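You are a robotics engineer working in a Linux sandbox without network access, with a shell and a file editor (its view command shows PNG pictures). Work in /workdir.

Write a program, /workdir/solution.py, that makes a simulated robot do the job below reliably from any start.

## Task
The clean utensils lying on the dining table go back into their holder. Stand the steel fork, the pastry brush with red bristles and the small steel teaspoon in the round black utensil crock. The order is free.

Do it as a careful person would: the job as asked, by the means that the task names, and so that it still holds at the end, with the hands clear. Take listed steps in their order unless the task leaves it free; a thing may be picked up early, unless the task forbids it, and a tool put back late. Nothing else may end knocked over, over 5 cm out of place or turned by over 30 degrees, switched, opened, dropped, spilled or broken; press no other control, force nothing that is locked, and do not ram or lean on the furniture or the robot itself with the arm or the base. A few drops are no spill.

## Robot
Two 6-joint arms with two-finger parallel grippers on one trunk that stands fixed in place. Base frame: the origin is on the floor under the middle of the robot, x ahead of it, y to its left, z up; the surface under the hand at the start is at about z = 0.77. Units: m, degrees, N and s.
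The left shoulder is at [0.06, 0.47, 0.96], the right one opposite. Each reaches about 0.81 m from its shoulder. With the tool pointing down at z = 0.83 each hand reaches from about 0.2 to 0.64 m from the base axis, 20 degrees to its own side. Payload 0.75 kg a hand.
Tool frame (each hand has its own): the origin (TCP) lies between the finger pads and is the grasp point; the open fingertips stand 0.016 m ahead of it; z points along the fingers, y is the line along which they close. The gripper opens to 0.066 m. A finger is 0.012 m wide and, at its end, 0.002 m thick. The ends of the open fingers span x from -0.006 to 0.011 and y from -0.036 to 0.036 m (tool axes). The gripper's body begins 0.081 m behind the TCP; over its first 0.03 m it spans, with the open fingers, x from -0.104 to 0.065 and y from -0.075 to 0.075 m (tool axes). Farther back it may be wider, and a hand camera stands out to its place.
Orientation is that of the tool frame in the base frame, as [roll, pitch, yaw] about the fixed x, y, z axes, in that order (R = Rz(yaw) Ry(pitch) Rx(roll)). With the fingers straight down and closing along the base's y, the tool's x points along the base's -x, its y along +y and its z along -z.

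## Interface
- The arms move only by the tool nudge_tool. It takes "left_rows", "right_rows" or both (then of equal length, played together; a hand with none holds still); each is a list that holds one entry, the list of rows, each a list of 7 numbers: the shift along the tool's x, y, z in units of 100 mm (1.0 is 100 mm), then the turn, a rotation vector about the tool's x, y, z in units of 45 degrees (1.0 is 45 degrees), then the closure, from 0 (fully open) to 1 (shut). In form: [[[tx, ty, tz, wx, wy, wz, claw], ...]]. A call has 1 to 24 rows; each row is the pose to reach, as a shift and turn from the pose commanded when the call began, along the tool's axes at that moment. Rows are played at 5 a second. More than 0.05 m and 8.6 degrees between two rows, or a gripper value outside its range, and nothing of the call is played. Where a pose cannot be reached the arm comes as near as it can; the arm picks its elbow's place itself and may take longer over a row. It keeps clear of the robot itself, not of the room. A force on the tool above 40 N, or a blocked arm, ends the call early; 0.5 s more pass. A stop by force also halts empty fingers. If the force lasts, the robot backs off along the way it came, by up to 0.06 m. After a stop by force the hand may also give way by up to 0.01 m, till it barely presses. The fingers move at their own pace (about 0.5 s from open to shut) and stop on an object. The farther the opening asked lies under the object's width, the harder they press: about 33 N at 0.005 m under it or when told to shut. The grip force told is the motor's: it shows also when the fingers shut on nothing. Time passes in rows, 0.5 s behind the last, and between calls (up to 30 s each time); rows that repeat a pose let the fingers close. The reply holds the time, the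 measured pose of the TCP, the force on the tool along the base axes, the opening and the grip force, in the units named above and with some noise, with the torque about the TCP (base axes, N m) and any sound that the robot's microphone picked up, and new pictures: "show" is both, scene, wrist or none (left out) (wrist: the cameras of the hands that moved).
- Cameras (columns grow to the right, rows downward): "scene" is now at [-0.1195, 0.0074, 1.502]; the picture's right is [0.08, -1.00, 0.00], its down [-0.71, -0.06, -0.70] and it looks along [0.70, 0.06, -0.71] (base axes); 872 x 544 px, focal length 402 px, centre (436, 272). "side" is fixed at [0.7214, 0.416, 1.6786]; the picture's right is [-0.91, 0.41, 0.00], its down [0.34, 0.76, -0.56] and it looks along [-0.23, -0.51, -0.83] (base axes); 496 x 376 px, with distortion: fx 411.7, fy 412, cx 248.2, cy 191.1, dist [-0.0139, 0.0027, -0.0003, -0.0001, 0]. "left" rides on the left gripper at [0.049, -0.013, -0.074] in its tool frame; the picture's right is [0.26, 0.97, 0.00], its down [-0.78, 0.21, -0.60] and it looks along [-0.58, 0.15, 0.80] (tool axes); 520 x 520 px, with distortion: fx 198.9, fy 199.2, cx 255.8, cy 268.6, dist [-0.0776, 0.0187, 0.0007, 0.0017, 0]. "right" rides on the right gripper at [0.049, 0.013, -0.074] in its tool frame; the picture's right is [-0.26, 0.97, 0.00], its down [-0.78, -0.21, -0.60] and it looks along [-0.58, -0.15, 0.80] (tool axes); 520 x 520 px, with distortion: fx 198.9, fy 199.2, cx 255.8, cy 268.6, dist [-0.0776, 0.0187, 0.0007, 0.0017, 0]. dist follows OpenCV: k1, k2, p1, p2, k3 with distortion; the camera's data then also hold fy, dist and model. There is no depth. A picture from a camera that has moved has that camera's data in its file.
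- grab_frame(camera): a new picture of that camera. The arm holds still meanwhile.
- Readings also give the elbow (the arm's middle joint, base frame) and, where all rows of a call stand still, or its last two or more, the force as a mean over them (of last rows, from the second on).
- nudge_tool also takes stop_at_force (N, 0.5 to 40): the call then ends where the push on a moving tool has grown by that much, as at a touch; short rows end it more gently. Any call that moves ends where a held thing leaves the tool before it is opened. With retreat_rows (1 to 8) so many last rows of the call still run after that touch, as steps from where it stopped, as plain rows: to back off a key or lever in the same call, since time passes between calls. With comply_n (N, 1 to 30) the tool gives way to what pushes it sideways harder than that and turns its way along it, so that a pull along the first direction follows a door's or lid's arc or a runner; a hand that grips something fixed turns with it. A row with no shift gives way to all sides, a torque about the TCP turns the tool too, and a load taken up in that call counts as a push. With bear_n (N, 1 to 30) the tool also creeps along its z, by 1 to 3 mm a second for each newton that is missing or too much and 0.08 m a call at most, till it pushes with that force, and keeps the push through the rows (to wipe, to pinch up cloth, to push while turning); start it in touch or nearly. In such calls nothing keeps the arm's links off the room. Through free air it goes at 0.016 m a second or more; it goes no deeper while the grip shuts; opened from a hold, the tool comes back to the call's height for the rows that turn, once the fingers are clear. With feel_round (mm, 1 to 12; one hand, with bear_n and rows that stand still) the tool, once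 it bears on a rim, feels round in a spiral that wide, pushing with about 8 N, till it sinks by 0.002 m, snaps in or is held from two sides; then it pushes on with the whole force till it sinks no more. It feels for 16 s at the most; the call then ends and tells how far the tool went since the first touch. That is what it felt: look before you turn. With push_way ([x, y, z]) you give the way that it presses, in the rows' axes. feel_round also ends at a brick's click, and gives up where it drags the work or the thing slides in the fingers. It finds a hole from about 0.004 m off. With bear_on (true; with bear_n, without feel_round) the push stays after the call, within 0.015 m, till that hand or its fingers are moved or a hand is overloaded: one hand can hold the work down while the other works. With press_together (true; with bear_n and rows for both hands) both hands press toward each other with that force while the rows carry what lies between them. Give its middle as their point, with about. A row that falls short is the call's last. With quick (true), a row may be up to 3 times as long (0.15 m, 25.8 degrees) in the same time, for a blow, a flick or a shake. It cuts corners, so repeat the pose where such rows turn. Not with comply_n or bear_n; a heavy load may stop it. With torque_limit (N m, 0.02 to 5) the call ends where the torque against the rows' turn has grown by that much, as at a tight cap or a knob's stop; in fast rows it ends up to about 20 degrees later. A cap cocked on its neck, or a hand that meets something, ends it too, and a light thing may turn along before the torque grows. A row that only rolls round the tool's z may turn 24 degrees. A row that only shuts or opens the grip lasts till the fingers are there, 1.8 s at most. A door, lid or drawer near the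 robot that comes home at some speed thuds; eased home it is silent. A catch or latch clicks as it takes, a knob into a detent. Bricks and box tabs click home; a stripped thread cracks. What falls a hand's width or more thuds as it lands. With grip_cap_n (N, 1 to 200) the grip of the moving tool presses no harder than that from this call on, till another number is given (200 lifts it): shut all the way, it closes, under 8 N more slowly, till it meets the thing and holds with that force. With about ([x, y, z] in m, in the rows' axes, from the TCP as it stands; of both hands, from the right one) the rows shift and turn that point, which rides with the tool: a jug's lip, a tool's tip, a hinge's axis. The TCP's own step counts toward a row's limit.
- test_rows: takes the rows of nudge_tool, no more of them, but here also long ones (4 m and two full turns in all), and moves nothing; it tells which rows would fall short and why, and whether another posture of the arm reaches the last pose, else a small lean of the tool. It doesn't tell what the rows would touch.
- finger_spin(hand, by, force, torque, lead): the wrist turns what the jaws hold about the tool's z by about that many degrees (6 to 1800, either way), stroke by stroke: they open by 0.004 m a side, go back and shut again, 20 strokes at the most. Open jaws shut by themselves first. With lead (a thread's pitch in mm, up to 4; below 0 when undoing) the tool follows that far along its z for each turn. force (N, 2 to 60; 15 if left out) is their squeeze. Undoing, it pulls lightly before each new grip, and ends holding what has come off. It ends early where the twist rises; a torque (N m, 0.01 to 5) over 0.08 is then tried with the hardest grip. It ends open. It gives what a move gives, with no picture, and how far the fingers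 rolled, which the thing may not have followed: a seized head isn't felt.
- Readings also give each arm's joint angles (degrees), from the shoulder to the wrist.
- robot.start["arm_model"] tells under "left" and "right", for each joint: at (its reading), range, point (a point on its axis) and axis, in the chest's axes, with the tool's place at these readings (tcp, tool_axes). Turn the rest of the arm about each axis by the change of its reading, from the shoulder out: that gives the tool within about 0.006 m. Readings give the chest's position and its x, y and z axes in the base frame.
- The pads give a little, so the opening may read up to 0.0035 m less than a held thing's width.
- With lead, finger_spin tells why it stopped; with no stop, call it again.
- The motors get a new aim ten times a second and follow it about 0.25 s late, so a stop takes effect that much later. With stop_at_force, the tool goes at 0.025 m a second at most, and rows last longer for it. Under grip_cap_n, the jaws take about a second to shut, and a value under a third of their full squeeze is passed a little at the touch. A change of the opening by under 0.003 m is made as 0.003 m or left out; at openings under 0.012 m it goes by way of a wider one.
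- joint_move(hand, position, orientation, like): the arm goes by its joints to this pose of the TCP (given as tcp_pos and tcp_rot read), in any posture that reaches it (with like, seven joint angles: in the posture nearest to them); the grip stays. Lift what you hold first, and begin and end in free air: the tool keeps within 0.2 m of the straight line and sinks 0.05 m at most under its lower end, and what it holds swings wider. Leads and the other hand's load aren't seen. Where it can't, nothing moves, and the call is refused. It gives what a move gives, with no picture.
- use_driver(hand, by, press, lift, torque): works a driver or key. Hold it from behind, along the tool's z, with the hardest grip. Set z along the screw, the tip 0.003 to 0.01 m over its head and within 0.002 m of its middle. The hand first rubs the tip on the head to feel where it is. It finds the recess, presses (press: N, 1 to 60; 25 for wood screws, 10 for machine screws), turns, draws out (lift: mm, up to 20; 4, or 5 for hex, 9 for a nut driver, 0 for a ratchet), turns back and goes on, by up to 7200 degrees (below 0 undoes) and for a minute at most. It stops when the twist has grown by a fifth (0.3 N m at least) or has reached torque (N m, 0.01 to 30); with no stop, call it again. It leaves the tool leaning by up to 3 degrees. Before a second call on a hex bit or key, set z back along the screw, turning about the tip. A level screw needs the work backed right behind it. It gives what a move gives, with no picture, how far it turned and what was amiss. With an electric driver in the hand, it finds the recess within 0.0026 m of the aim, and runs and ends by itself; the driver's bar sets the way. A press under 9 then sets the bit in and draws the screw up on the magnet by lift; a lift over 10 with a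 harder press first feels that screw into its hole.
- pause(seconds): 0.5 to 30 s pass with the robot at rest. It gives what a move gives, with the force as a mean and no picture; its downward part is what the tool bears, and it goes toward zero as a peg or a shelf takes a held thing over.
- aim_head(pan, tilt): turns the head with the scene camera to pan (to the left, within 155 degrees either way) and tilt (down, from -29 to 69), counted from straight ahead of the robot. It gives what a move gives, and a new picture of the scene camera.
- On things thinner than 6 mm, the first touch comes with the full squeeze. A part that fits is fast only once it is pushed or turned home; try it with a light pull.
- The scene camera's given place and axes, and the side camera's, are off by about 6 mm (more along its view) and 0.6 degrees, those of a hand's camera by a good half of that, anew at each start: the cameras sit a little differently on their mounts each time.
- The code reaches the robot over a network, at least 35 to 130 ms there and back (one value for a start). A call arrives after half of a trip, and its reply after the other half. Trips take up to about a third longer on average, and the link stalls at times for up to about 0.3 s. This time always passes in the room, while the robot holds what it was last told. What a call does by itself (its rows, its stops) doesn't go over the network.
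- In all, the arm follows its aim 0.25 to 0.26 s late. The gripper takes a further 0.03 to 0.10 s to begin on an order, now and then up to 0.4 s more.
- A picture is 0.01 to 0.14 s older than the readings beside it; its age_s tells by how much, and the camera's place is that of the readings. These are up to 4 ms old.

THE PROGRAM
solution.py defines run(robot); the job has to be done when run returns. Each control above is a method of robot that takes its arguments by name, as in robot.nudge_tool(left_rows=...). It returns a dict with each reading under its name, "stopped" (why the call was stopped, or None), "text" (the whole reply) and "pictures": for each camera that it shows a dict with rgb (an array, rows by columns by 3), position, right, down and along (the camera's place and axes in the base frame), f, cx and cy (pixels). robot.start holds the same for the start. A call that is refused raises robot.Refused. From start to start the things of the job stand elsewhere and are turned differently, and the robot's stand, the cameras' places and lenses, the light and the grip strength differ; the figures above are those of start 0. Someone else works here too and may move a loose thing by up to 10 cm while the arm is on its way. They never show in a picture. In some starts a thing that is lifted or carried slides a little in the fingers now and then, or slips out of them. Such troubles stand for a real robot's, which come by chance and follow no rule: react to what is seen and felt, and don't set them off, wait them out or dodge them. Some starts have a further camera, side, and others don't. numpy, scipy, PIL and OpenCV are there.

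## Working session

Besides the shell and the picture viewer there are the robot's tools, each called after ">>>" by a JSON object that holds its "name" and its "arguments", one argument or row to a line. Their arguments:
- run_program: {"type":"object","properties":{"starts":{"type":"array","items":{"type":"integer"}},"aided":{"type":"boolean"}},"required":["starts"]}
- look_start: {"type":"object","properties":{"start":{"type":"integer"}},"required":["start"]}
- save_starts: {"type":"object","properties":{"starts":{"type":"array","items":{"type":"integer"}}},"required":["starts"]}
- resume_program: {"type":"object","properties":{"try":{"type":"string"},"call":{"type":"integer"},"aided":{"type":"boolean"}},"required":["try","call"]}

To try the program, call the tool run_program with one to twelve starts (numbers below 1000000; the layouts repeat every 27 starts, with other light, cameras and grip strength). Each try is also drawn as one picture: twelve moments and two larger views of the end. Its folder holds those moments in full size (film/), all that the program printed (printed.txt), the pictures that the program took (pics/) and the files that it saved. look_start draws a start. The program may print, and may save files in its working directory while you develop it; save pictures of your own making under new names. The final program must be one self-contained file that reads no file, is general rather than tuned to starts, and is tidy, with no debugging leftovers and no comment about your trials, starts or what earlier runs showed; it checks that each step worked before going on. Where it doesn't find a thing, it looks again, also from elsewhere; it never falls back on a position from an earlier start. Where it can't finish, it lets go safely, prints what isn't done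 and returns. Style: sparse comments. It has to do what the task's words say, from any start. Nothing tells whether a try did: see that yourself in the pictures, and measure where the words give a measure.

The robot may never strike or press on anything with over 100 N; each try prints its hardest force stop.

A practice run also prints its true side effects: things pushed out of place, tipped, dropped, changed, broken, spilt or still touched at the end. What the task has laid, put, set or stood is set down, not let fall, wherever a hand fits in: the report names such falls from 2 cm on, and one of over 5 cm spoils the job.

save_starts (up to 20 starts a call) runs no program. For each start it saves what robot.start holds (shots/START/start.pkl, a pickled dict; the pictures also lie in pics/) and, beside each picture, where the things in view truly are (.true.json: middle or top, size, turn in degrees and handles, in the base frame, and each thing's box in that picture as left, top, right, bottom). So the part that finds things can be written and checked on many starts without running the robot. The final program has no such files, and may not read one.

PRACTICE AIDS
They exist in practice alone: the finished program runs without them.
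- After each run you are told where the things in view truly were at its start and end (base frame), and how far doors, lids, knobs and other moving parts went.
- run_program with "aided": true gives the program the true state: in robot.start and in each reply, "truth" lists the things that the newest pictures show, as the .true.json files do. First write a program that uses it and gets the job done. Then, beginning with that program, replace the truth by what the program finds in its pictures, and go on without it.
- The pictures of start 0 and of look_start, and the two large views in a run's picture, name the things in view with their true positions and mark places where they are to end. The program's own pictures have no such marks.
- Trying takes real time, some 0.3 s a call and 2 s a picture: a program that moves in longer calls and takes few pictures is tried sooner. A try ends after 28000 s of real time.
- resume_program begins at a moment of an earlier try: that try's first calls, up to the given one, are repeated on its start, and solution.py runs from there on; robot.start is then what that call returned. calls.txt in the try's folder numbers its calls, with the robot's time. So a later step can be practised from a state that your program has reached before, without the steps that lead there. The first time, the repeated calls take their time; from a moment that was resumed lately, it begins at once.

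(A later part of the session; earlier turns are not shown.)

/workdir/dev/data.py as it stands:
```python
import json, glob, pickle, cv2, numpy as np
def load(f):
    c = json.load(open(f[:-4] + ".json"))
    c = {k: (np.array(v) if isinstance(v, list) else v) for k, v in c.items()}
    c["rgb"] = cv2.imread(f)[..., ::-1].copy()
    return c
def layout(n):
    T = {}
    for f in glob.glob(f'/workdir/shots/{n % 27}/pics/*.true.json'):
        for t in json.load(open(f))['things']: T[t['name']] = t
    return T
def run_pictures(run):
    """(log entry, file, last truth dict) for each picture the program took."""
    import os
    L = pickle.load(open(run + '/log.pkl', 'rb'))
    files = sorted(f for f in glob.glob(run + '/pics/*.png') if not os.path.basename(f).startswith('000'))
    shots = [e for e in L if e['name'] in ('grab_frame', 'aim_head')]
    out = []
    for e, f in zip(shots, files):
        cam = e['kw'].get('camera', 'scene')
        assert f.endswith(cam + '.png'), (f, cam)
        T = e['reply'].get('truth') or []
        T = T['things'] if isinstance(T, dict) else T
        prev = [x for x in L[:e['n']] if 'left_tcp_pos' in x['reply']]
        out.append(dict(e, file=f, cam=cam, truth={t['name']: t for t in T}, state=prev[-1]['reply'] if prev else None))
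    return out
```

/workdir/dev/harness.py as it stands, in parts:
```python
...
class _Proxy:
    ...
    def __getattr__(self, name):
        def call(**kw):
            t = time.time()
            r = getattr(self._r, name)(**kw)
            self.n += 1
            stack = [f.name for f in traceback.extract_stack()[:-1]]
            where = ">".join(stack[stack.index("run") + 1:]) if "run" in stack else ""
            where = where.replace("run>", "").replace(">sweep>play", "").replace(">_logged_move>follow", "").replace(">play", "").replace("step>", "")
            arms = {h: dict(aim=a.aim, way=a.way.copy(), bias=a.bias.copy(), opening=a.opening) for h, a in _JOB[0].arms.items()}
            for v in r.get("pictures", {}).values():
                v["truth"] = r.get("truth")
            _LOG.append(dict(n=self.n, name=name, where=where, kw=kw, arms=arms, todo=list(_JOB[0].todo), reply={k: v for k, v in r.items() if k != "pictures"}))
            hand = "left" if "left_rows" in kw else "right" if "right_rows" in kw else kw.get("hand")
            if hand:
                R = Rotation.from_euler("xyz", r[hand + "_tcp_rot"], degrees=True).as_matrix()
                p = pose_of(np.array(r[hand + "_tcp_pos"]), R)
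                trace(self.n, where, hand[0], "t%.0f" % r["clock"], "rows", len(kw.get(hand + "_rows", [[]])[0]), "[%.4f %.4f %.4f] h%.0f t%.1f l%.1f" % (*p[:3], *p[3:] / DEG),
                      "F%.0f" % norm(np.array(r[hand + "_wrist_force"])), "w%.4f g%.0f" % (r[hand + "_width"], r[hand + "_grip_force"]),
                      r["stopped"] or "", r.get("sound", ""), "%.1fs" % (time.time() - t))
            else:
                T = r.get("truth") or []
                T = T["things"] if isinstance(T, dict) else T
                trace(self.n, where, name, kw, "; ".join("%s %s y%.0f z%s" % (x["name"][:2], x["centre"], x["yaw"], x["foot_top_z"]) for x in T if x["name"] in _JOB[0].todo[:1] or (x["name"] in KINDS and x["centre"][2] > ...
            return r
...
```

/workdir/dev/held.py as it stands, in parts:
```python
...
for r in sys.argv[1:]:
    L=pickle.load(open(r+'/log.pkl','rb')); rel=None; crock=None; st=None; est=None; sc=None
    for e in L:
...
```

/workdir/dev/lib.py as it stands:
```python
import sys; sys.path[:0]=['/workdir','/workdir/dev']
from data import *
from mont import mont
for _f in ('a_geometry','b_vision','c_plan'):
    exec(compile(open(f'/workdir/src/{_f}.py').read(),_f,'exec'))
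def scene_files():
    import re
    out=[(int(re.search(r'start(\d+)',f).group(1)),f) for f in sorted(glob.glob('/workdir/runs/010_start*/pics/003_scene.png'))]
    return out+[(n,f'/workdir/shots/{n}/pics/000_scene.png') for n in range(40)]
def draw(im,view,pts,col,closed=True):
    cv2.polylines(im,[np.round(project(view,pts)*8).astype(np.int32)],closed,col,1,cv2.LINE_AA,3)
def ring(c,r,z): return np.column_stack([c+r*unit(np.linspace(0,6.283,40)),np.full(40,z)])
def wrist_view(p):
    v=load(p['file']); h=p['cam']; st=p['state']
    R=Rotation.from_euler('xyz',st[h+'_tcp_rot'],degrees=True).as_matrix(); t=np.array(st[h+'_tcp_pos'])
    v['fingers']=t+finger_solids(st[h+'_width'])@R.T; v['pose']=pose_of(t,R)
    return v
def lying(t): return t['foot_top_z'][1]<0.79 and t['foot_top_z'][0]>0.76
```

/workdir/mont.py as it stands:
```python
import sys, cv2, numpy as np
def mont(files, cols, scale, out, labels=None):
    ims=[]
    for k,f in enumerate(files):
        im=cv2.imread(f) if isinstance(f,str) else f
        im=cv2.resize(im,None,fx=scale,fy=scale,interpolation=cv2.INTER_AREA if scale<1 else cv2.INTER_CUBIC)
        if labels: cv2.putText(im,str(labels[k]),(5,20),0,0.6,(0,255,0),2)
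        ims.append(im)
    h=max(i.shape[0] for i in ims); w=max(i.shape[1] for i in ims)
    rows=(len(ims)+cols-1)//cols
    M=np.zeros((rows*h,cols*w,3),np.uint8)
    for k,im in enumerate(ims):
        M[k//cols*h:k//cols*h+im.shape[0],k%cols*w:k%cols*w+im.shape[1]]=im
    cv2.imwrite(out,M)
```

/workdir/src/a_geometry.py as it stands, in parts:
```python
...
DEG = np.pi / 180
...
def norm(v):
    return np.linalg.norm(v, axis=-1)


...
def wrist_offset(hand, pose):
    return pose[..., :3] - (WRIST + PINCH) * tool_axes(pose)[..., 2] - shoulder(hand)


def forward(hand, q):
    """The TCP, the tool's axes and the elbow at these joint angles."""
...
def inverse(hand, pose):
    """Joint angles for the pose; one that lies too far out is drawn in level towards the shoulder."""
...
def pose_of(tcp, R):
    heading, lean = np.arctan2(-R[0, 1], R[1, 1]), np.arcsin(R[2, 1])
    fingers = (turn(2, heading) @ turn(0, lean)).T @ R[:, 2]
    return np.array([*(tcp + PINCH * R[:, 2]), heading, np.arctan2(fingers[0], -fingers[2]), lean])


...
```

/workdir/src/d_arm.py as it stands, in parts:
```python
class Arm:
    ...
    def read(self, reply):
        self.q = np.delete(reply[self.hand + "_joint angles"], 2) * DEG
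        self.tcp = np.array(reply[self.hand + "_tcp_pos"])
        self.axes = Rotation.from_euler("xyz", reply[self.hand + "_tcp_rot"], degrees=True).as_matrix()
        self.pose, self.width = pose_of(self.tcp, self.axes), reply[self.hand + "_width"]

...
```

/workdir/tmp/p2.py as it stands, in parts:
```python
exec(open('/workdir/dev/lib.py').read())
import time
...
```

View /workdir/runs/016_start213/film.png

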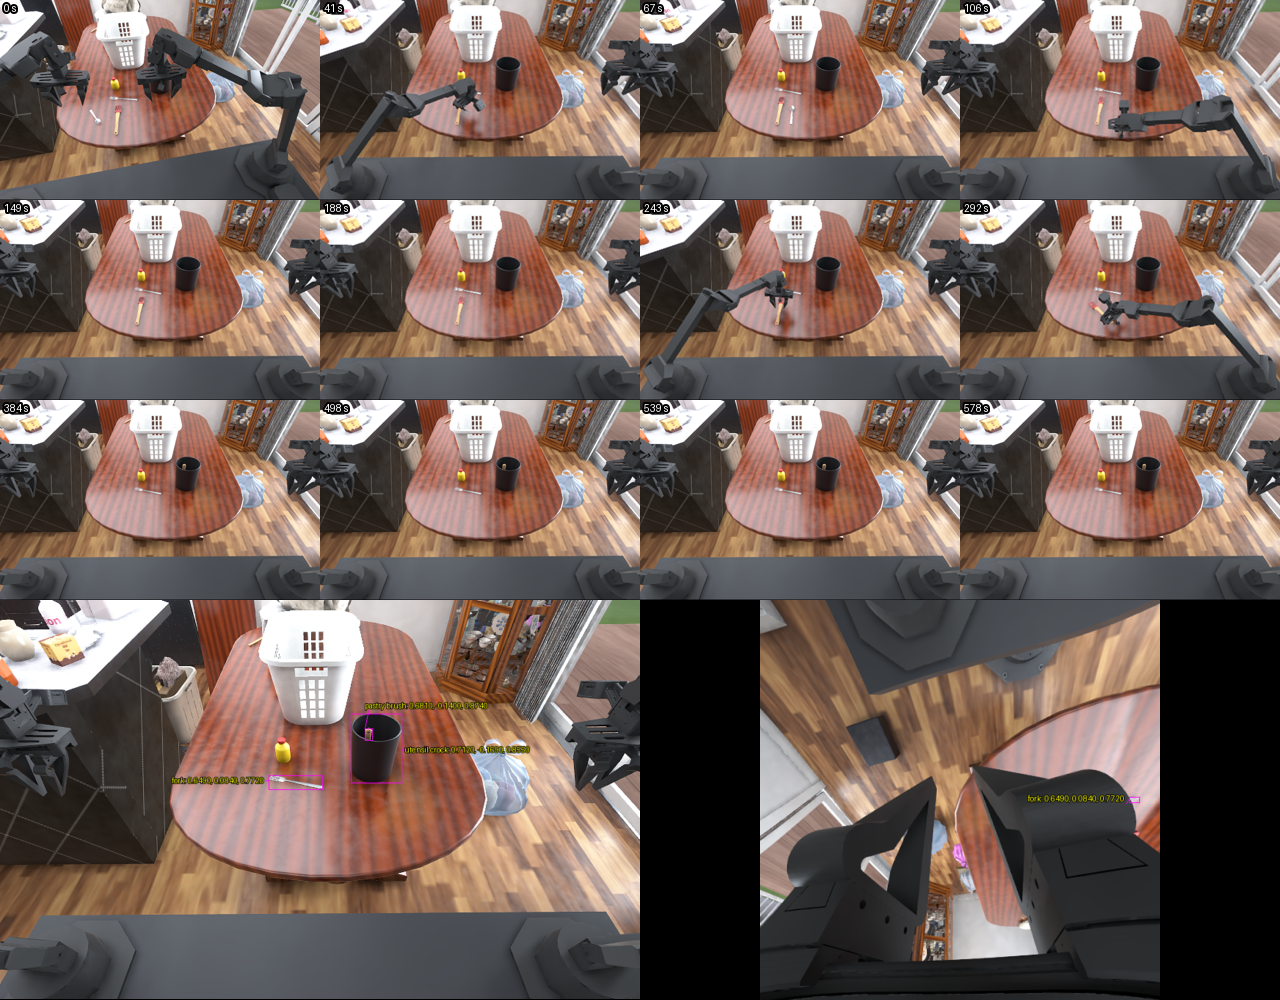

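```bash
cd /workdir; cat > dev/j.py <<'E'
import sys,pickle
exec(open('/workdir/dev/lib.py').read())
L=pickle.load(open('/workdir/runs/'+sys.argv[1]+'/log.pkl','rb'))
for e in L[int(sys.argv[2])-1:int(sys.argv[3])]:
    h='left' if 'left_rows' in e['kw'] else 'right' if 'right_rows' in e['kw'] else None
    if not h: continue
    r=e['reply']; q=np.delete(r[h+'_joint angles'],2)
    rows=np.array(e['kw'][h+'_rows'][0]); t0,R0,_=forward(h,e['arms'][h]['aim'])
    t=t0+R0@rows[-1,:3]*.1; R=R0@Rotation.from_rotvec(rows[-1,3:6]*45*DEG).as_matrix(); p=pose_of(t,R)
    pq=pose_of(*forward(h,q*DEG)[:2])
    print(e['n'],e['where'][-22:],'q',q,'aim-q',np.round(inverse(h,p)/DEG-q,1),'reach %.3f/%.3f'%(norm(wrist_offset(h,pq)),norm(wrist_offset(h,p))),'F',r[h+'_wrist_force'],'T',r[h+'_torque'],(r['stopped'] or '')[:18])
    if len(sys.argv)>4: print('      ',r['text'][:400].replace('\n',' | '))
E
python3 dev/j.py 016_start213 69 96; python3 - <<'E'
import pickle
L=pickle.load(open('/workdir/runs/016_start213/log.pkl','rb'))
print(L[70]['reply']['text']); print(L[72]['reply']['text']); print(L[69]['reply']['truth'])
E
```

```text
69 ance>rake>sight>travel q [ 23.5  58.8  37.2  26.3  55.3 -46.2] aim-q [ 0.2 -0.5 -0.7  0.1  0.   0.2] reach 0.591/0.591 F [-29.6, 13.5, 0.4] T [-0.21, -0.33, 0.17] 
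71 advance>rake>move q [ 24.4  65.8  31.2  26.9  52.  -46.9] aim-q [ 0.1  1.8  0.1  0.4 -0.7 -0.3] reach 0.597/0.597 F [-24.4, 11.1, 1.1] T [-0.13, -0.34, 0.19] stopped in row 10 
72 advance>rake>move q [ 24.4  65.8  31.3  27.2  51.2 -47.2] aim-q [ 0.1  1.4 -0.3  0.3 -0.2 -0.3] reach 0.597/0.598 F [-22.9, 8.6, 0.4] T [-0.06, -0.42, 0.17] stopped in row 4 (
73 advance>rake>move q [ 24.5  65.8  31.3  27.4  51.3 -47.3] aim-q [ 0.   1.4 -0.3  0.1  0.3 -0.2] reach 0.597/0.598 F [-35.7, 16.3, 3.8] T [-0.22, -0.31, 0.16] 
75 advance>rake>grip q [ 24.5  65.8  31.1  27.4  51.4 -47.3] aim-q [ 0.   1.4 -0.1  0.1  0.2 -0.2] reach 0.597/0.598 F [-12.3, 4.9, -1.0] T [-0.05, -0.37, 0.2] 
76 vance>rake>settle>move q [ 24.6  66.   32.1  27.6  49.7 -47.3] aim-q [ 0.2  2.5 -1.1 -0.2  0.7  0.1] reach 0.596/0.598 F [-29.4, 12.8, 1.7] T [-0.2, -0.3, 0.17] 
77 vance>rake>settle>move q [ 24.7  65.9  31.7  27.5  51.3 -47.2] aim-q [ 0.1  3.2 -0.7 -0.1  0.2 -0. ] reach 0.596/0.598 F [-21.0, 8.9, 0.5] T [-0.02, -0.4, 0.21] stopped in row 6 (
78 vance>rake>settle>move q [ 24.7  65.7  30.8  27.4  51.3 -47.1] aim-q [ 0.1  3.4  0.2  0.  -0.3 -0.1] reach 0.597/0.598 F [-22.7, 9.8, 1.6] T [-0.01, -0.41, 0.17] stopped in row 6 (
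79 vance>rake>settle>move q [ 24.7  66.   32.   27.4  51.2 -47.1] aim-q [ 0.1  3.5 -0.7 -0.1  0.1  0.1] reach 0.596/0.597 F [-21.5, 9.2, -0.2] T [-0.01, -0.41, 0.13] stopped in row 12 
80 vance>rake>settle>move q [ 24.7  65.8  31.1  27.3  51.3 -47. ] aim-q [ 0.1  3.3 -0.1  0.1 -0.3 -0.2] reach 0.597/0.598 F [-21.6, 9.4, 0.2] T [-0.02, -0.43, 0.15] stopped in row 12 
81 clear_hands>grip q [ 24.7  65.8  31.   27.3  51.3 -47. ] aim-q [ 0.   0.   0.1  0.  -0.  -0. ] reach 0.597/0.597 F [-11.2, 4.6, 0.4] T [-0.03, -0.33, 0.21] 
82 clear_hands>move q [ 24.8  59.6  32.2  26.2  55.4 -44.6] aim-q [ 0.1 -1.3 -0.9 -0.5  1.   0.5] reach 0.596/0.597 F [17.8, -7.2, -5.8] T [-0.18, -0.34, 0.14] 
83 clear_hands>travel q [  4.3 -27.  101.9   0.9 105.    4.6] aim-q [ 0.9  0.6 -1.6 -0.9  1.   0.8] reach 0.426/0.432 F [2.1, -1.2, -8.6] T [-0.11, -0.45, -0.04] 
86 ance>rake>sight>travel q [ 26.5  58.4  39.1  24.7  53.5 -43.5] aim-q [-0.2 -0.7 -0.2  0.6 -0.2 -0.4] reach 0.588/0.588 F [-28.8, 13.9, -0.1] T [-0.11, -0.37, 0.21] 
88 advance>rake>move q [ 27.3  65.5  29.8  24.5  53.6 -42.4] aim-q [ 0.1  2.1  1.2  1.4 -3.6 -1.7] reach 0.598/0.597 F [-24.0, 11.3, -0.2] T [-0.2, -0.34, 0.14] stopped in row 8 (
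89 advance>rake>move q [ 27.3  66.2  31.9  25.8  50.4 -44. ] aim-q [ 0.1  1.7 -0.4  0.  -0.2  0.1] reach 0.596/0.597 F [-29.9, 14.3, 7.5] T [0.19, 0.23, -0.12] 
91 advance>rake>grip q [ 27.3  66.1  31.7  25.7  50.6 -43.9] aim-q [ 0.1  1.8 -0.2  0.1 -0.4  0. ] reach 0.596/0.597 F [-15.1, 6.1, 0.5] T [-0.13, -0.24, 0.09] 
92 vance>rake>settle>move q [ 27.   65.8  30.6  26.1  49.9 -44.7] aim-q [-0.   3.   0.4  0.1 -0.5  0.1] reach 0.597/0.598 F [-15.5, 6.5, 0.0] T [-0.1, -0.26, 0.14] stopped in row 5 (
93 vance>rake>settle>move q [ 27.   66.3  31.8  26.4  49.5 -44.9] aim-q [-0.   2.8 -0.8 -0.6  0.3  0.7] reach 0.596/0.597 F [15.6, -7.4, 0.6] T [0.14, 0.11, -0.08] stopped in row 10 
94 vance>rake>settle>move q [ 27.   66.   30.5  26.   49.9 -44.4] aim-q [-0.   2.8  0.5 -0.  -0.1  0. ] reach 0.597/0.598 F [12.3, -6.2, -0.2] T [0.02, -0.08, 0.01] stopped in row 7 (
95 vance>rake>settle>move q [ 27.   66.3  32.3  25.8  49.2 -44.1] aim-q [-0.   1.1 -1.3  0.1  0.7 -0.1] reach 0.596/0.597 F [2.1, 0.1, 2.2] T [0.19, 0.24, -0.1] 
96 vance>rake>settle>move q [ 27.   66.4  32.8  26.   48.9 -44.5] aim-q [-0.   2.7 -1.8 -0.2  1.2  0.3] reach 0.595/0.597 F [-0.6, 1.3, 0.5] T [-0.06, -0.08, 0.07] stopped in row 11 
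clock: 161.0
left_tcp_pos: [0.6685, 0.1153, 0.838]
left_tcp_rot: [178.5, 39.4, 119.1]
left_wrist_force: [-24.4, 11.1, 1.1]
left_torque: [-0.13, -0.34, 0.19]
left_width: 0.0359
left_grip_force: 0.0
left_joint angles: [24.4, 65.8, 0.0, 31.2, 26.9, 52.0, -46.9]
left_elbow: [0.331, 0.347, 1.029]
right_tcp_pos: [0.2698, -0.4498, 1.1326]
right_tcp_rot: [-179.8, -0.2, -180.0]
right_wrist_force: [-1.7, -0.8, -3.8]
right_torque: [0.05, -0.23, 0.02]
right_width: 0.0219
right_grip_force: 0.1
right_joint angles: [5.6, -26.1, 0.0, 101.3, -0.1, 105.1, 5.6]
right_elbow: [-0.0179, -0.4781, 1.256]
left joints allow a turn about the tool's z of: [120.0, -220.0]
chest position: [0.0, 0.0001, 0.9602]
chest axes: [[1.0, 0.0, 0.0], [0.0, 1.0, 0.0], [0.0, 0.0, 1.0]]
head pan, tilt: [-0.1, 46.9]
stops so far: 1, the hardest at 40 N
stopped in row 10 (left hand): the force on the tool passed its limit at 40 N (the readings are from after the stop); the commanded pose is now the measured one
clock: 164.6
left_tcp_pos: [0.6697, 0.1136, 0.8382]
left_tcp_rot: [178.3, 40.1, 118.9]
left_wrist_force: [-35.7, 16.3, 3.8]
left_torque: [-0.22, -0.31, 0.16]
left_width: 0.0359
left_grip_force: 0.1
left_joint angles: [24.5, 65.8, 0.0, 31.3, 27.4, 51.3, -47.3]
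left_elbow: [0.331, 0.347, 1.029]
right_tcp_pos: [0.2698, -0.4497, 1.1328]
right_tcp_rot: [-179.8, -0.2, -180.0]
right_wrist_force: [-1.3, -0.4, -3.4]
right_torque: [0.12, -0.18, 0.02]
right_width: 0.0219
right_grip_force: 0.1
right_joint angles: [5.7, -26.1, 0.0, 101.3, -0.1, 105.1, 5.6]
right_elbow: [-0.0179, -0.4781, 1.256]
left joints allow a turn about the tool's z of: [120.0, -220.0]
chest position: [0.0, 0.0001, 0.9602]
chest axes: [[1.0, 0.0, 0.0], [0.0, 1.0, 0.0], [0.0, 0.0, 1.0]]
head pan, tilt: [-0.1, 46.9]
stops so far: 2, the hardest at 40 N
[{'name': 'teaspoon', 'centre': [0.698, -0.203, 0.833], 'size': [0.13, 0.02, 0.005], 'yaw': 53.0, 'tilt': 116, 'foot_top_z': [0.774, 0.893]}, {'name': 'utensil crock', 'centre': [0.712, -0.169, 0.855], 'size': [0.15, 0.15, 0.17], 'yaw': -20.0, 'tilt': 0, 'foot_top_z': [0.77, 0.94]}, {'name': 'pastry brush', 'centre': [0.488, 0.123, 0.776], 'size': [0.206, 0.036, 0.011], 'yaw': -4.0, 'tilt': 0, 'foot_top_z': [0.77, 0.781], 'handles': [[0.45, 0.126, 0.775]]}, {'name': 'fork', 'centre': [0.649, 0.084, 0.772], 'size': [0.18, 0.027, 0.005], 'yaw': 73.0, 'tilt': 0, 'foot_top_z': [0.77, 0.775]}, {'name': 'mustard bottle', 'centre': [0.77, 0.132, 0.812], 'size': [0.05, 0.048, 0.085], 'yaw': 180.0, 'tilt': 0, 'foot_top_z': [0.77, 0.855]}]
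```

```bash
cd /workdir; cat > tmp/r1.py <<'E'
import sys,pickle,glob
exec(open('/workdir/dev/lib.py').read())
D=[]
for run in sorted(glob.glob('runs/01[3-6]_*')):
    try: L=pickle.load(open(run+'/log.pkl','rb'))
    except Exception: continue
    for e in L:
        h='left' if 'left_rows' in e['kw'] else 'right' if 'right_rows' in e['kw'] else None
        if not h or 'touch_down' in e['where'] or 'grip' in e['where']: continue
        r=e['reply']; q=np.delete(r[h+'_joint angles'],2)
        rows=np.array(e['kw'][h+'_rows'][0]); t0,R0,_=forward(h,e['arms'][h]['aim'])
        t=t0+R0@rows[-1,:3]*.1; R=R0@Rotation.from_rotvec(rows[-1,3:6]*45*DEG).as_matrix(); p=pose_of(t,R)
        d=inverse(h,p)/DEG-q
        D.append((run[5:],e['n'],h[0],q,d,norm(wrist_offset(h,p)),norm(r[h+'_wrist_force']),bool(r['stopped']),[l for l in r['text'].split('\n') if 'short' in l or 'reach' in l]))
print(len(D))
Q=np.array([d[3] for d in D]); print(Q.min(0),Q.max(0))
for d in sorted(D,key=lambda d:-d[3][1]):
    if d[3][1]>62 and '213' not in d[0]: print(d[0],d[1],d[2],d[3],np.round(d[4],1),'%.3f F%.0f'%d[5:7],d[7],d[8])
E
python3 tmp/r1.py | head -70; python3 -c "
import pickle
s=pickle.load(open('/workdir/shots/0/start.pkl','rb'))
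for j in s['arm_model']['left']['joints'] if 'joints' in s['arm_model']['left'] else s['arm_model']['left'].items(): print(j)"
```

```text
2018
[  -9.3  -28.2   27.8 -126.5   17.5 -162.3] [ 76.   68.5 118.1 120.9 124.4 159.4]
016_start206 232 l [  2.9  68.5  30.6  10.6  44.6 -17.2] [-0.1 -1.3  1.   0.4 -1.2 -0.3] 0.596 F10 False []
015_start164 136 r [ 46.9  68.3  34.3 -10.9  38.1  17.2] [-0.1 -3.8  0.9 -0.3 -0.7 -0. ] 0.593 F26 False []
016_start206 35 l [ 12.2  68.1  32.5 -22.4  46.7  37.8] [-0.1 -0.4 -0.5 -0.4  0.   0.4] 0.596 F5 False []
016_start206 32 l [ 12.6  67.9  31.8 -22.4  48.1  37.6] [-0.1 -0.5 -0.2 -0.3 -0.4  0.4] 0.596 F11 False []
016_start206 254 l [ 18.6  67.5  32.6 -26.4  49.8  45.1] [-0.1 -0.8  0.  -0.3 -0.1  0.3] 0.595 F26 False []
016_start206 257 l [ 19.1  67.2  34.  -27.4  49.4  46.6] [ 0.1 -2.5  0.9 -0.2 -0.9  0.4] 0.593 F27 False []
016_start206 235 l [  3.3  67.1  35.4  10.9  41.  -17.7] [ 0.1 -3.8  1.1  0.5 -0.9 -0.3] 0.591 F11 True []
013_start132 69 l [ 24.7  66.9  34.6  32.9  50.3 -56. ] [-0.2 -0.3 -0.7  0.3 -0.   0.1] 0.594 F5 False []
013_start132 70 l [ 25.1  66.9  35.4  33.2  50.1 -56.4] [ 0.1 -0.1 -1.5  0.   0.6  0.6] 0.594 F33 False []
015_start164 129 r [ 46.9  66.8  35.7 -10.4  38.3  16.1] [-0.1 -0.5 -1.  -0.1  0.2  0.1] 0.593 F29 False []
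013_start132 67 l [ 25.2  66.7  34.8  32.4  51.6 -55.3] [ 0.  -0.7  0.4  0.4 -0.7 -0.2] 0.593 F8 False []
013_start132 79 l [ 25.2  66.7  35.9  32.1  50.8 -55.2] [ 0.1 -0.2 -0.9  0.3  0.2  0.3] 0.593 F6 False []
013_start132 81 l [ 25.2  66.6  33.7  32.7  51.  -55.1] [-0.1  0.4 -0.4  0.3 -0.2 -0.3] 0.595 F2 True []
014_start136 43 l [ 30.5  66.5  34.4  34.3  55.3 -60.6] [ 0.  -0.8  0.1  0.9 -0.8 -0.5] 0.594 F19 False []
014_start136 64 l [ 26.6  66.3  34.9  32.7  62.1 112.2] [ 0.1 -0.9  0.2  0.3 -0.5  0.1] 0.593 F23 False []
016_start206 52 l [  3.8  66.3  35.8  31.5  51.7 -55.2] [-0.1 -0.7 -0.2  0.1 -0.2 -0. ] 0.592 F21 False []
016_start206 237 l [  3.3  66.3  35.1  10.6  41.1 -17.3] [ 0.1 -0.9  0.3  0.1 -0.5 -0.1] 0.593 F23 False []
015_start170 171 l [ 32.   66.2  36.7 120.9  24.   66.3] [-0.2 -0.7 -0.3 -1.  -0.1  0.9] 0.591 F14 False []
016_start204 103 r [  47.4   66.1   33.4  -25.8   63.3 -120.9] [-0.  -0.5 -0.3 -0.4 -0.1  0.3] 0.595 F6 False []
016_start201 9 l [  30.4   66.    35.3  -34.3   65.4 -105.8] [ 0.1 -0.9  0.2 -0.2 -0.4  0.3] 0.593 F6 False []
016_start206 236 l [  3.2  66.   35.8  11.6  40.6 -18.3] [ 0.2 -2.7  0.7 -0.2 -0.5  0.3] 0.591 F13 True []
016_start206 238 l [  3.3  65.9  36.2  11.3  40.5 -18. ] [ 0.1 -0.4  0.3  0.2  0.1 -0.1] 0.591 F15 False []
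016_start206 49 l [  4.8  65.8  35.6  30.2  52.2 -53.5] [-0.2 -0.9  0.7  0.7 -0.8 -0.3] 0.592 F6 False []
013_start125 54 l [ 33.8  65.7  30.   -2.3 114.4  -5.3] [ 0.1 -1.4  1.   0.2 -0.5  0.3] 0.597 F4 False []
014_start136 53 l [ 27.4  65.7  33.9  30.2  59.9 -60.1] [ 0.1 -0.6 -0.1  0.4 -0.3 -0.1] 0.594 F6 False []
016_start206 151 l [ 12.4  65.7  35.9 -23.2  46.3  38.8] [-0.  -1.1  1.  -0.5 -1.   0.4] 0.591 F6 False []
014_start136 62 l [ 26.   65.6  33.3  32.5  64.1 111.8] [ 0.  -0.8  0.4  0.3 -0.2 -0.3] 0.594 F9 False []
013_start113 20 l [ 27.8  65.5  29.7 -14.7 105.  -36.4] [ 0.2 -1.7  1.3  0.2 -0.3  0.6] 0.598 F13 False []
013_start113 21 l [ 32.6  65.5  30.4  13.1 105.1  33.4] [ 0.2 -1.7  0.6  0.4 -0.3  0.2] 0.598 F19 False []
016_start206 169 l [  2.2  65.5  38.3  12.6  39.7 -20. ] [-0.2 -0.7 -0.2 -0.  -0.2  0.1] 0.589 F12 False []
013_start125 55 l [ 35.7  65.4  31.6  24.2 100.8  55.5] [ 0.1 -0.8 -0.4  0.2 -0.2  0.1] 0.597 F5 False []
014_start145 157 r [ 43.4  65.4  35.5  11.9  52.2 -24.2] [ 0.1 -0.9  0.2  0.2 -1.  -0. ] 0.592 F27 False []
016_start206 166 l [  4.1  65.4  36.7   9.9  41.  -16.1] [-0.2 -0.7  0.5  0.5 -0.7 -0.5] 0.591 F5 False []
013_start125 10 l [ 23.3  65.3  36.5 -32.4  60.   66.1] [ 0.2 -0.8 -0.2 -0.3 -0.4  0.4] 0.592 F28 False []
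015_start164 83 r [ 47.1  65.3  30.8 -21.6  97.1 -59.2] [-0.1 -1.6  0.2  0.1  0.   0.3] 0.598 F16 False []
016_start206 6 l [ 26.5  65.3  36.3 -39.   62.1  74.2] [-0.1 -0.4  0.1 -0.4 -0.2  0.2] 0.591 F10 False []
016_start206 218 l [ 12.2  65.3  38.1 -23.7  44.3  39.4] [-0.2 -0.5 -0.1 -0.3 -0.2  0.2] 0.590 F4 False []
016_start204 110 r [  47.4   65.2   32.   -25.5   65.7 -122.1] [-0.  -3.2 -1.   0.1  0.5 -0.2] 0.598 F8 False []
016_start204 101 r [  47.5   65.1   32.9  -25.6   64.2 -121.8] [-0.1 -0.5 -0.  -0.4  0.   0.4] 0.595 F6 False []
013_start120 9 l [  27.4   65.    35.7  -26.    62.6 -119.2] [ 0.2 -0.8 -0.5 -0.  -0.2 -0.2] 0.593 F24 False []
016_start206 215 l [ 12.2  65.   37.4 -23.2  45.3  39. ] [-0.1 -0.6  0.2 -0.5 -0.4  0.3] 0.590 F6 False []
013_start125 53 l [ 31.3  64.9  31.1 -26.5  97.9 -65.6] [ 0.1 -0.9 -0.1 -0.1  0.   0.3] 0.597 F23 False []
014_start145 158 r [ 43.5  64.9  34.9  12.6  51.2 -25.5] [ 0.  -3.1 -0.3  0.2 -0.2 -0.2] 0.593 F31 False []
016_start204 7 r [ 40.1  64.9  37.8  32.8  49.6 -55.7] [-0.2 -0.5 -0.4  0.3  0.1  0.2] 0.590 F10 False []
016_start206 186 l [  3.6  64.9  38.7  31.5  50.4 -56. ] [-0.3 -0.6  0.2  0.7 -0.3 -0.7] 0.588 F8 False []
013_start125 9 l [ 23.3  64.8  37.9 -32.6  60.2  66.3] [ 0.2 -0.3 -1.3 -0.2  0.3 -0.2] 0.591 F8 False []
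013_start120 10 l [  27.    64.7   36.3  -26.7   62.4 -118.8] [ 0.  -3.1 -0.  -0.3  0.6  0.2] 0.592 F32 False []
013_start120 11 l [  27.3   64.7   35.4  -26.    63.1 -119.3] [ 0.2 -3.1 -0.1 -0.  -0.1 -0.1] 0.593 F10 False []
013_start125 8 l [ 23.1  64.6  38.5 -31.8  59.7  66.4] [-0.1 -0.2 -1.3  0.1  0.7 -0.3] 0.591 F22 False []
015_start164 84 r [ 41.9  64.6  30.5  -6.6 108.7 -15. ] [-0.1 -3.4  0.5  0.2 -0.2  0.2] 0.598 F35 False []
013_start114 235 l [ 42.8  64.5  38.3 -12.7  44.3  22.2] [ 0.2 -3.5  0.7 -0.5 -0.9  0.4] 0.588 F7 False []
013_start114 236 l [ 42.9  64.5  38.6 -13.1  43.8  22.7] [ 0.1 -3.7  0.4 -0.1 -0.4  0.1] 0.588 F38 False []
014_start136 70 l [ 26.8  64.5  33.2  32.5  64.9 114. ] [ 0.1 -3.5 -0.2  0.2 -0.2  0. ] 0.595 F8 True []
015_start164 85 r [ 35.2  64.5  29.8  12.5 106.4  30.8] [-0.1 -3.5  1.2  0.1 -0.8  0.3] 0.598 F19 False []
016_start206 183 l [  4.4  64.5  37.9  31.   51.3 -54.5] [-0.1 -0.7  0.5  0.4 -0.7 -0.4] 0.589 F5 False []
013_start114 234 l [ 42.5  64.4  38.7 -12.9  43.9  22.2] [-0.  -0.9  0.3 -0.3 -0.5  0.4] 0.588 F13 False []
013_start120 7 l [  27.    64.4   36.5  -26.6   62.9 -118.8] [ 0.  -0.5  0.1 -0.5 -0.2  0.1] 0.591 F8 False []
013_start125 6 l [ 23.2  64.4  38.7 -33.1  59.6  66.9] [-0.2 -0.4 -0.4  0.1 -0.  -0.2] 0.589 F6 False []
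013_start120 143 r [ 49.2  64.3  32.6   7.9  76.8 -49.7] [-0.1 -2.6 -0.1  0.3 -0.2  0.1] 0.596 F34 False []
014_start145 155 r [ 43.2  64.3  34.6  12.8  53.8 -25.8] [ 0.1 -0.9  0.9  0.1 -1.  -0.2] 0.593 F8 False []
015_start170 154 l [ 33.   64.3  31.7   4.2  81.  -57.5] [ 0.2 -0.9  0.2 -0.2 -0.6  0.5] 0.596 F30 False []
015_start170 170 l [ 32.   64.3  34.9 112.6  22.5  74.7] [-0.2 -1.   0.8  1.3  0.3 -1.1] 0.592 F6 False []
013_start120 142 r [ 49.8  64.2  32.5   7.4  77.2 -49. ] [-0.2 -0.7 -0.4  0.6 -0.2 -0.4] 0.596 F36 False []
016_start201 16 l [  30.6   64.2   35.3  -33.9   67.3 -107.1] [ 0.1 -3.7  0.5 -0.1  0.   0.1] 0.592 F26 False []
016_start206 200 l [ 14.1  64.2  39.2 -25.3  45.3  42. ] [-0.2 -1.   0.8 -0.1 -0.8  0.2] 0.587 F6 False []
013_start132 92 l [ 28.5  64.1  41.7  27.6  41.5 -44.2] [ 0.1 -1.2  0.2  0.4 -0.6 -0.2] 0.585 F11 False []
013_start132 93 l [ 28.5  64.   41.7  27.6  41.5 -44.2] [ 0.1 -1.4  0.3  0.5 -0.5 -0.1] 0.584 F9 False []
013_start114 232 l [ 43.   63.9  38.6 -13.   44.6  22.5] [ 0.  -0.7  0.3 -0.2 -0.6  0.1] 0.588 F7 False []
('at', [59.63, 14.08, 0.0, 53.43, 0.11, 112.98, 59.59])
('range', [[-175.0, 175.0], [-104.0, 70.0], [0.0, 0.0], [2.0, 178.0], [-175.0, 175.0], [-105.0, 126.0], [-175.0, 175.0]])
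('point', [[0.06, 0.47, -0.048], [0.06, 0.47, 0.0], [0.06, 0.47, 0.0], [0.1261, 0.3572, 0.2765], [0.2195, 0.1977, 0.353], [0.2662, 0.118, 0.3913], [0.2656, 0.1187, 0.2865]])
('axis', [[0.0, 0.0, -1.0], [0.8628, 0.5055, 0.0], [0.0, 0.0, 0.0], [0.8628, 0.5055, 0.0], [-0.4671, 0.7972, -0.3825], [0.8632, 0.5049, -0.0019], [0.0059, -0.0064, 1.0]])
('slides', [False, False, False, False, False, False, False])
('tcp', [0.2651, 0.1193, 0.1915])
('tool_axes', [[-1.0, 0.0007, 0.0051], [0.0007, 1.0, 0.0064], [-0.0051, 0.0064, -1.0]])Exception ignored on flushing sys.stdout:
BrokenPipeError: [Errno 32] Broken pipe
```

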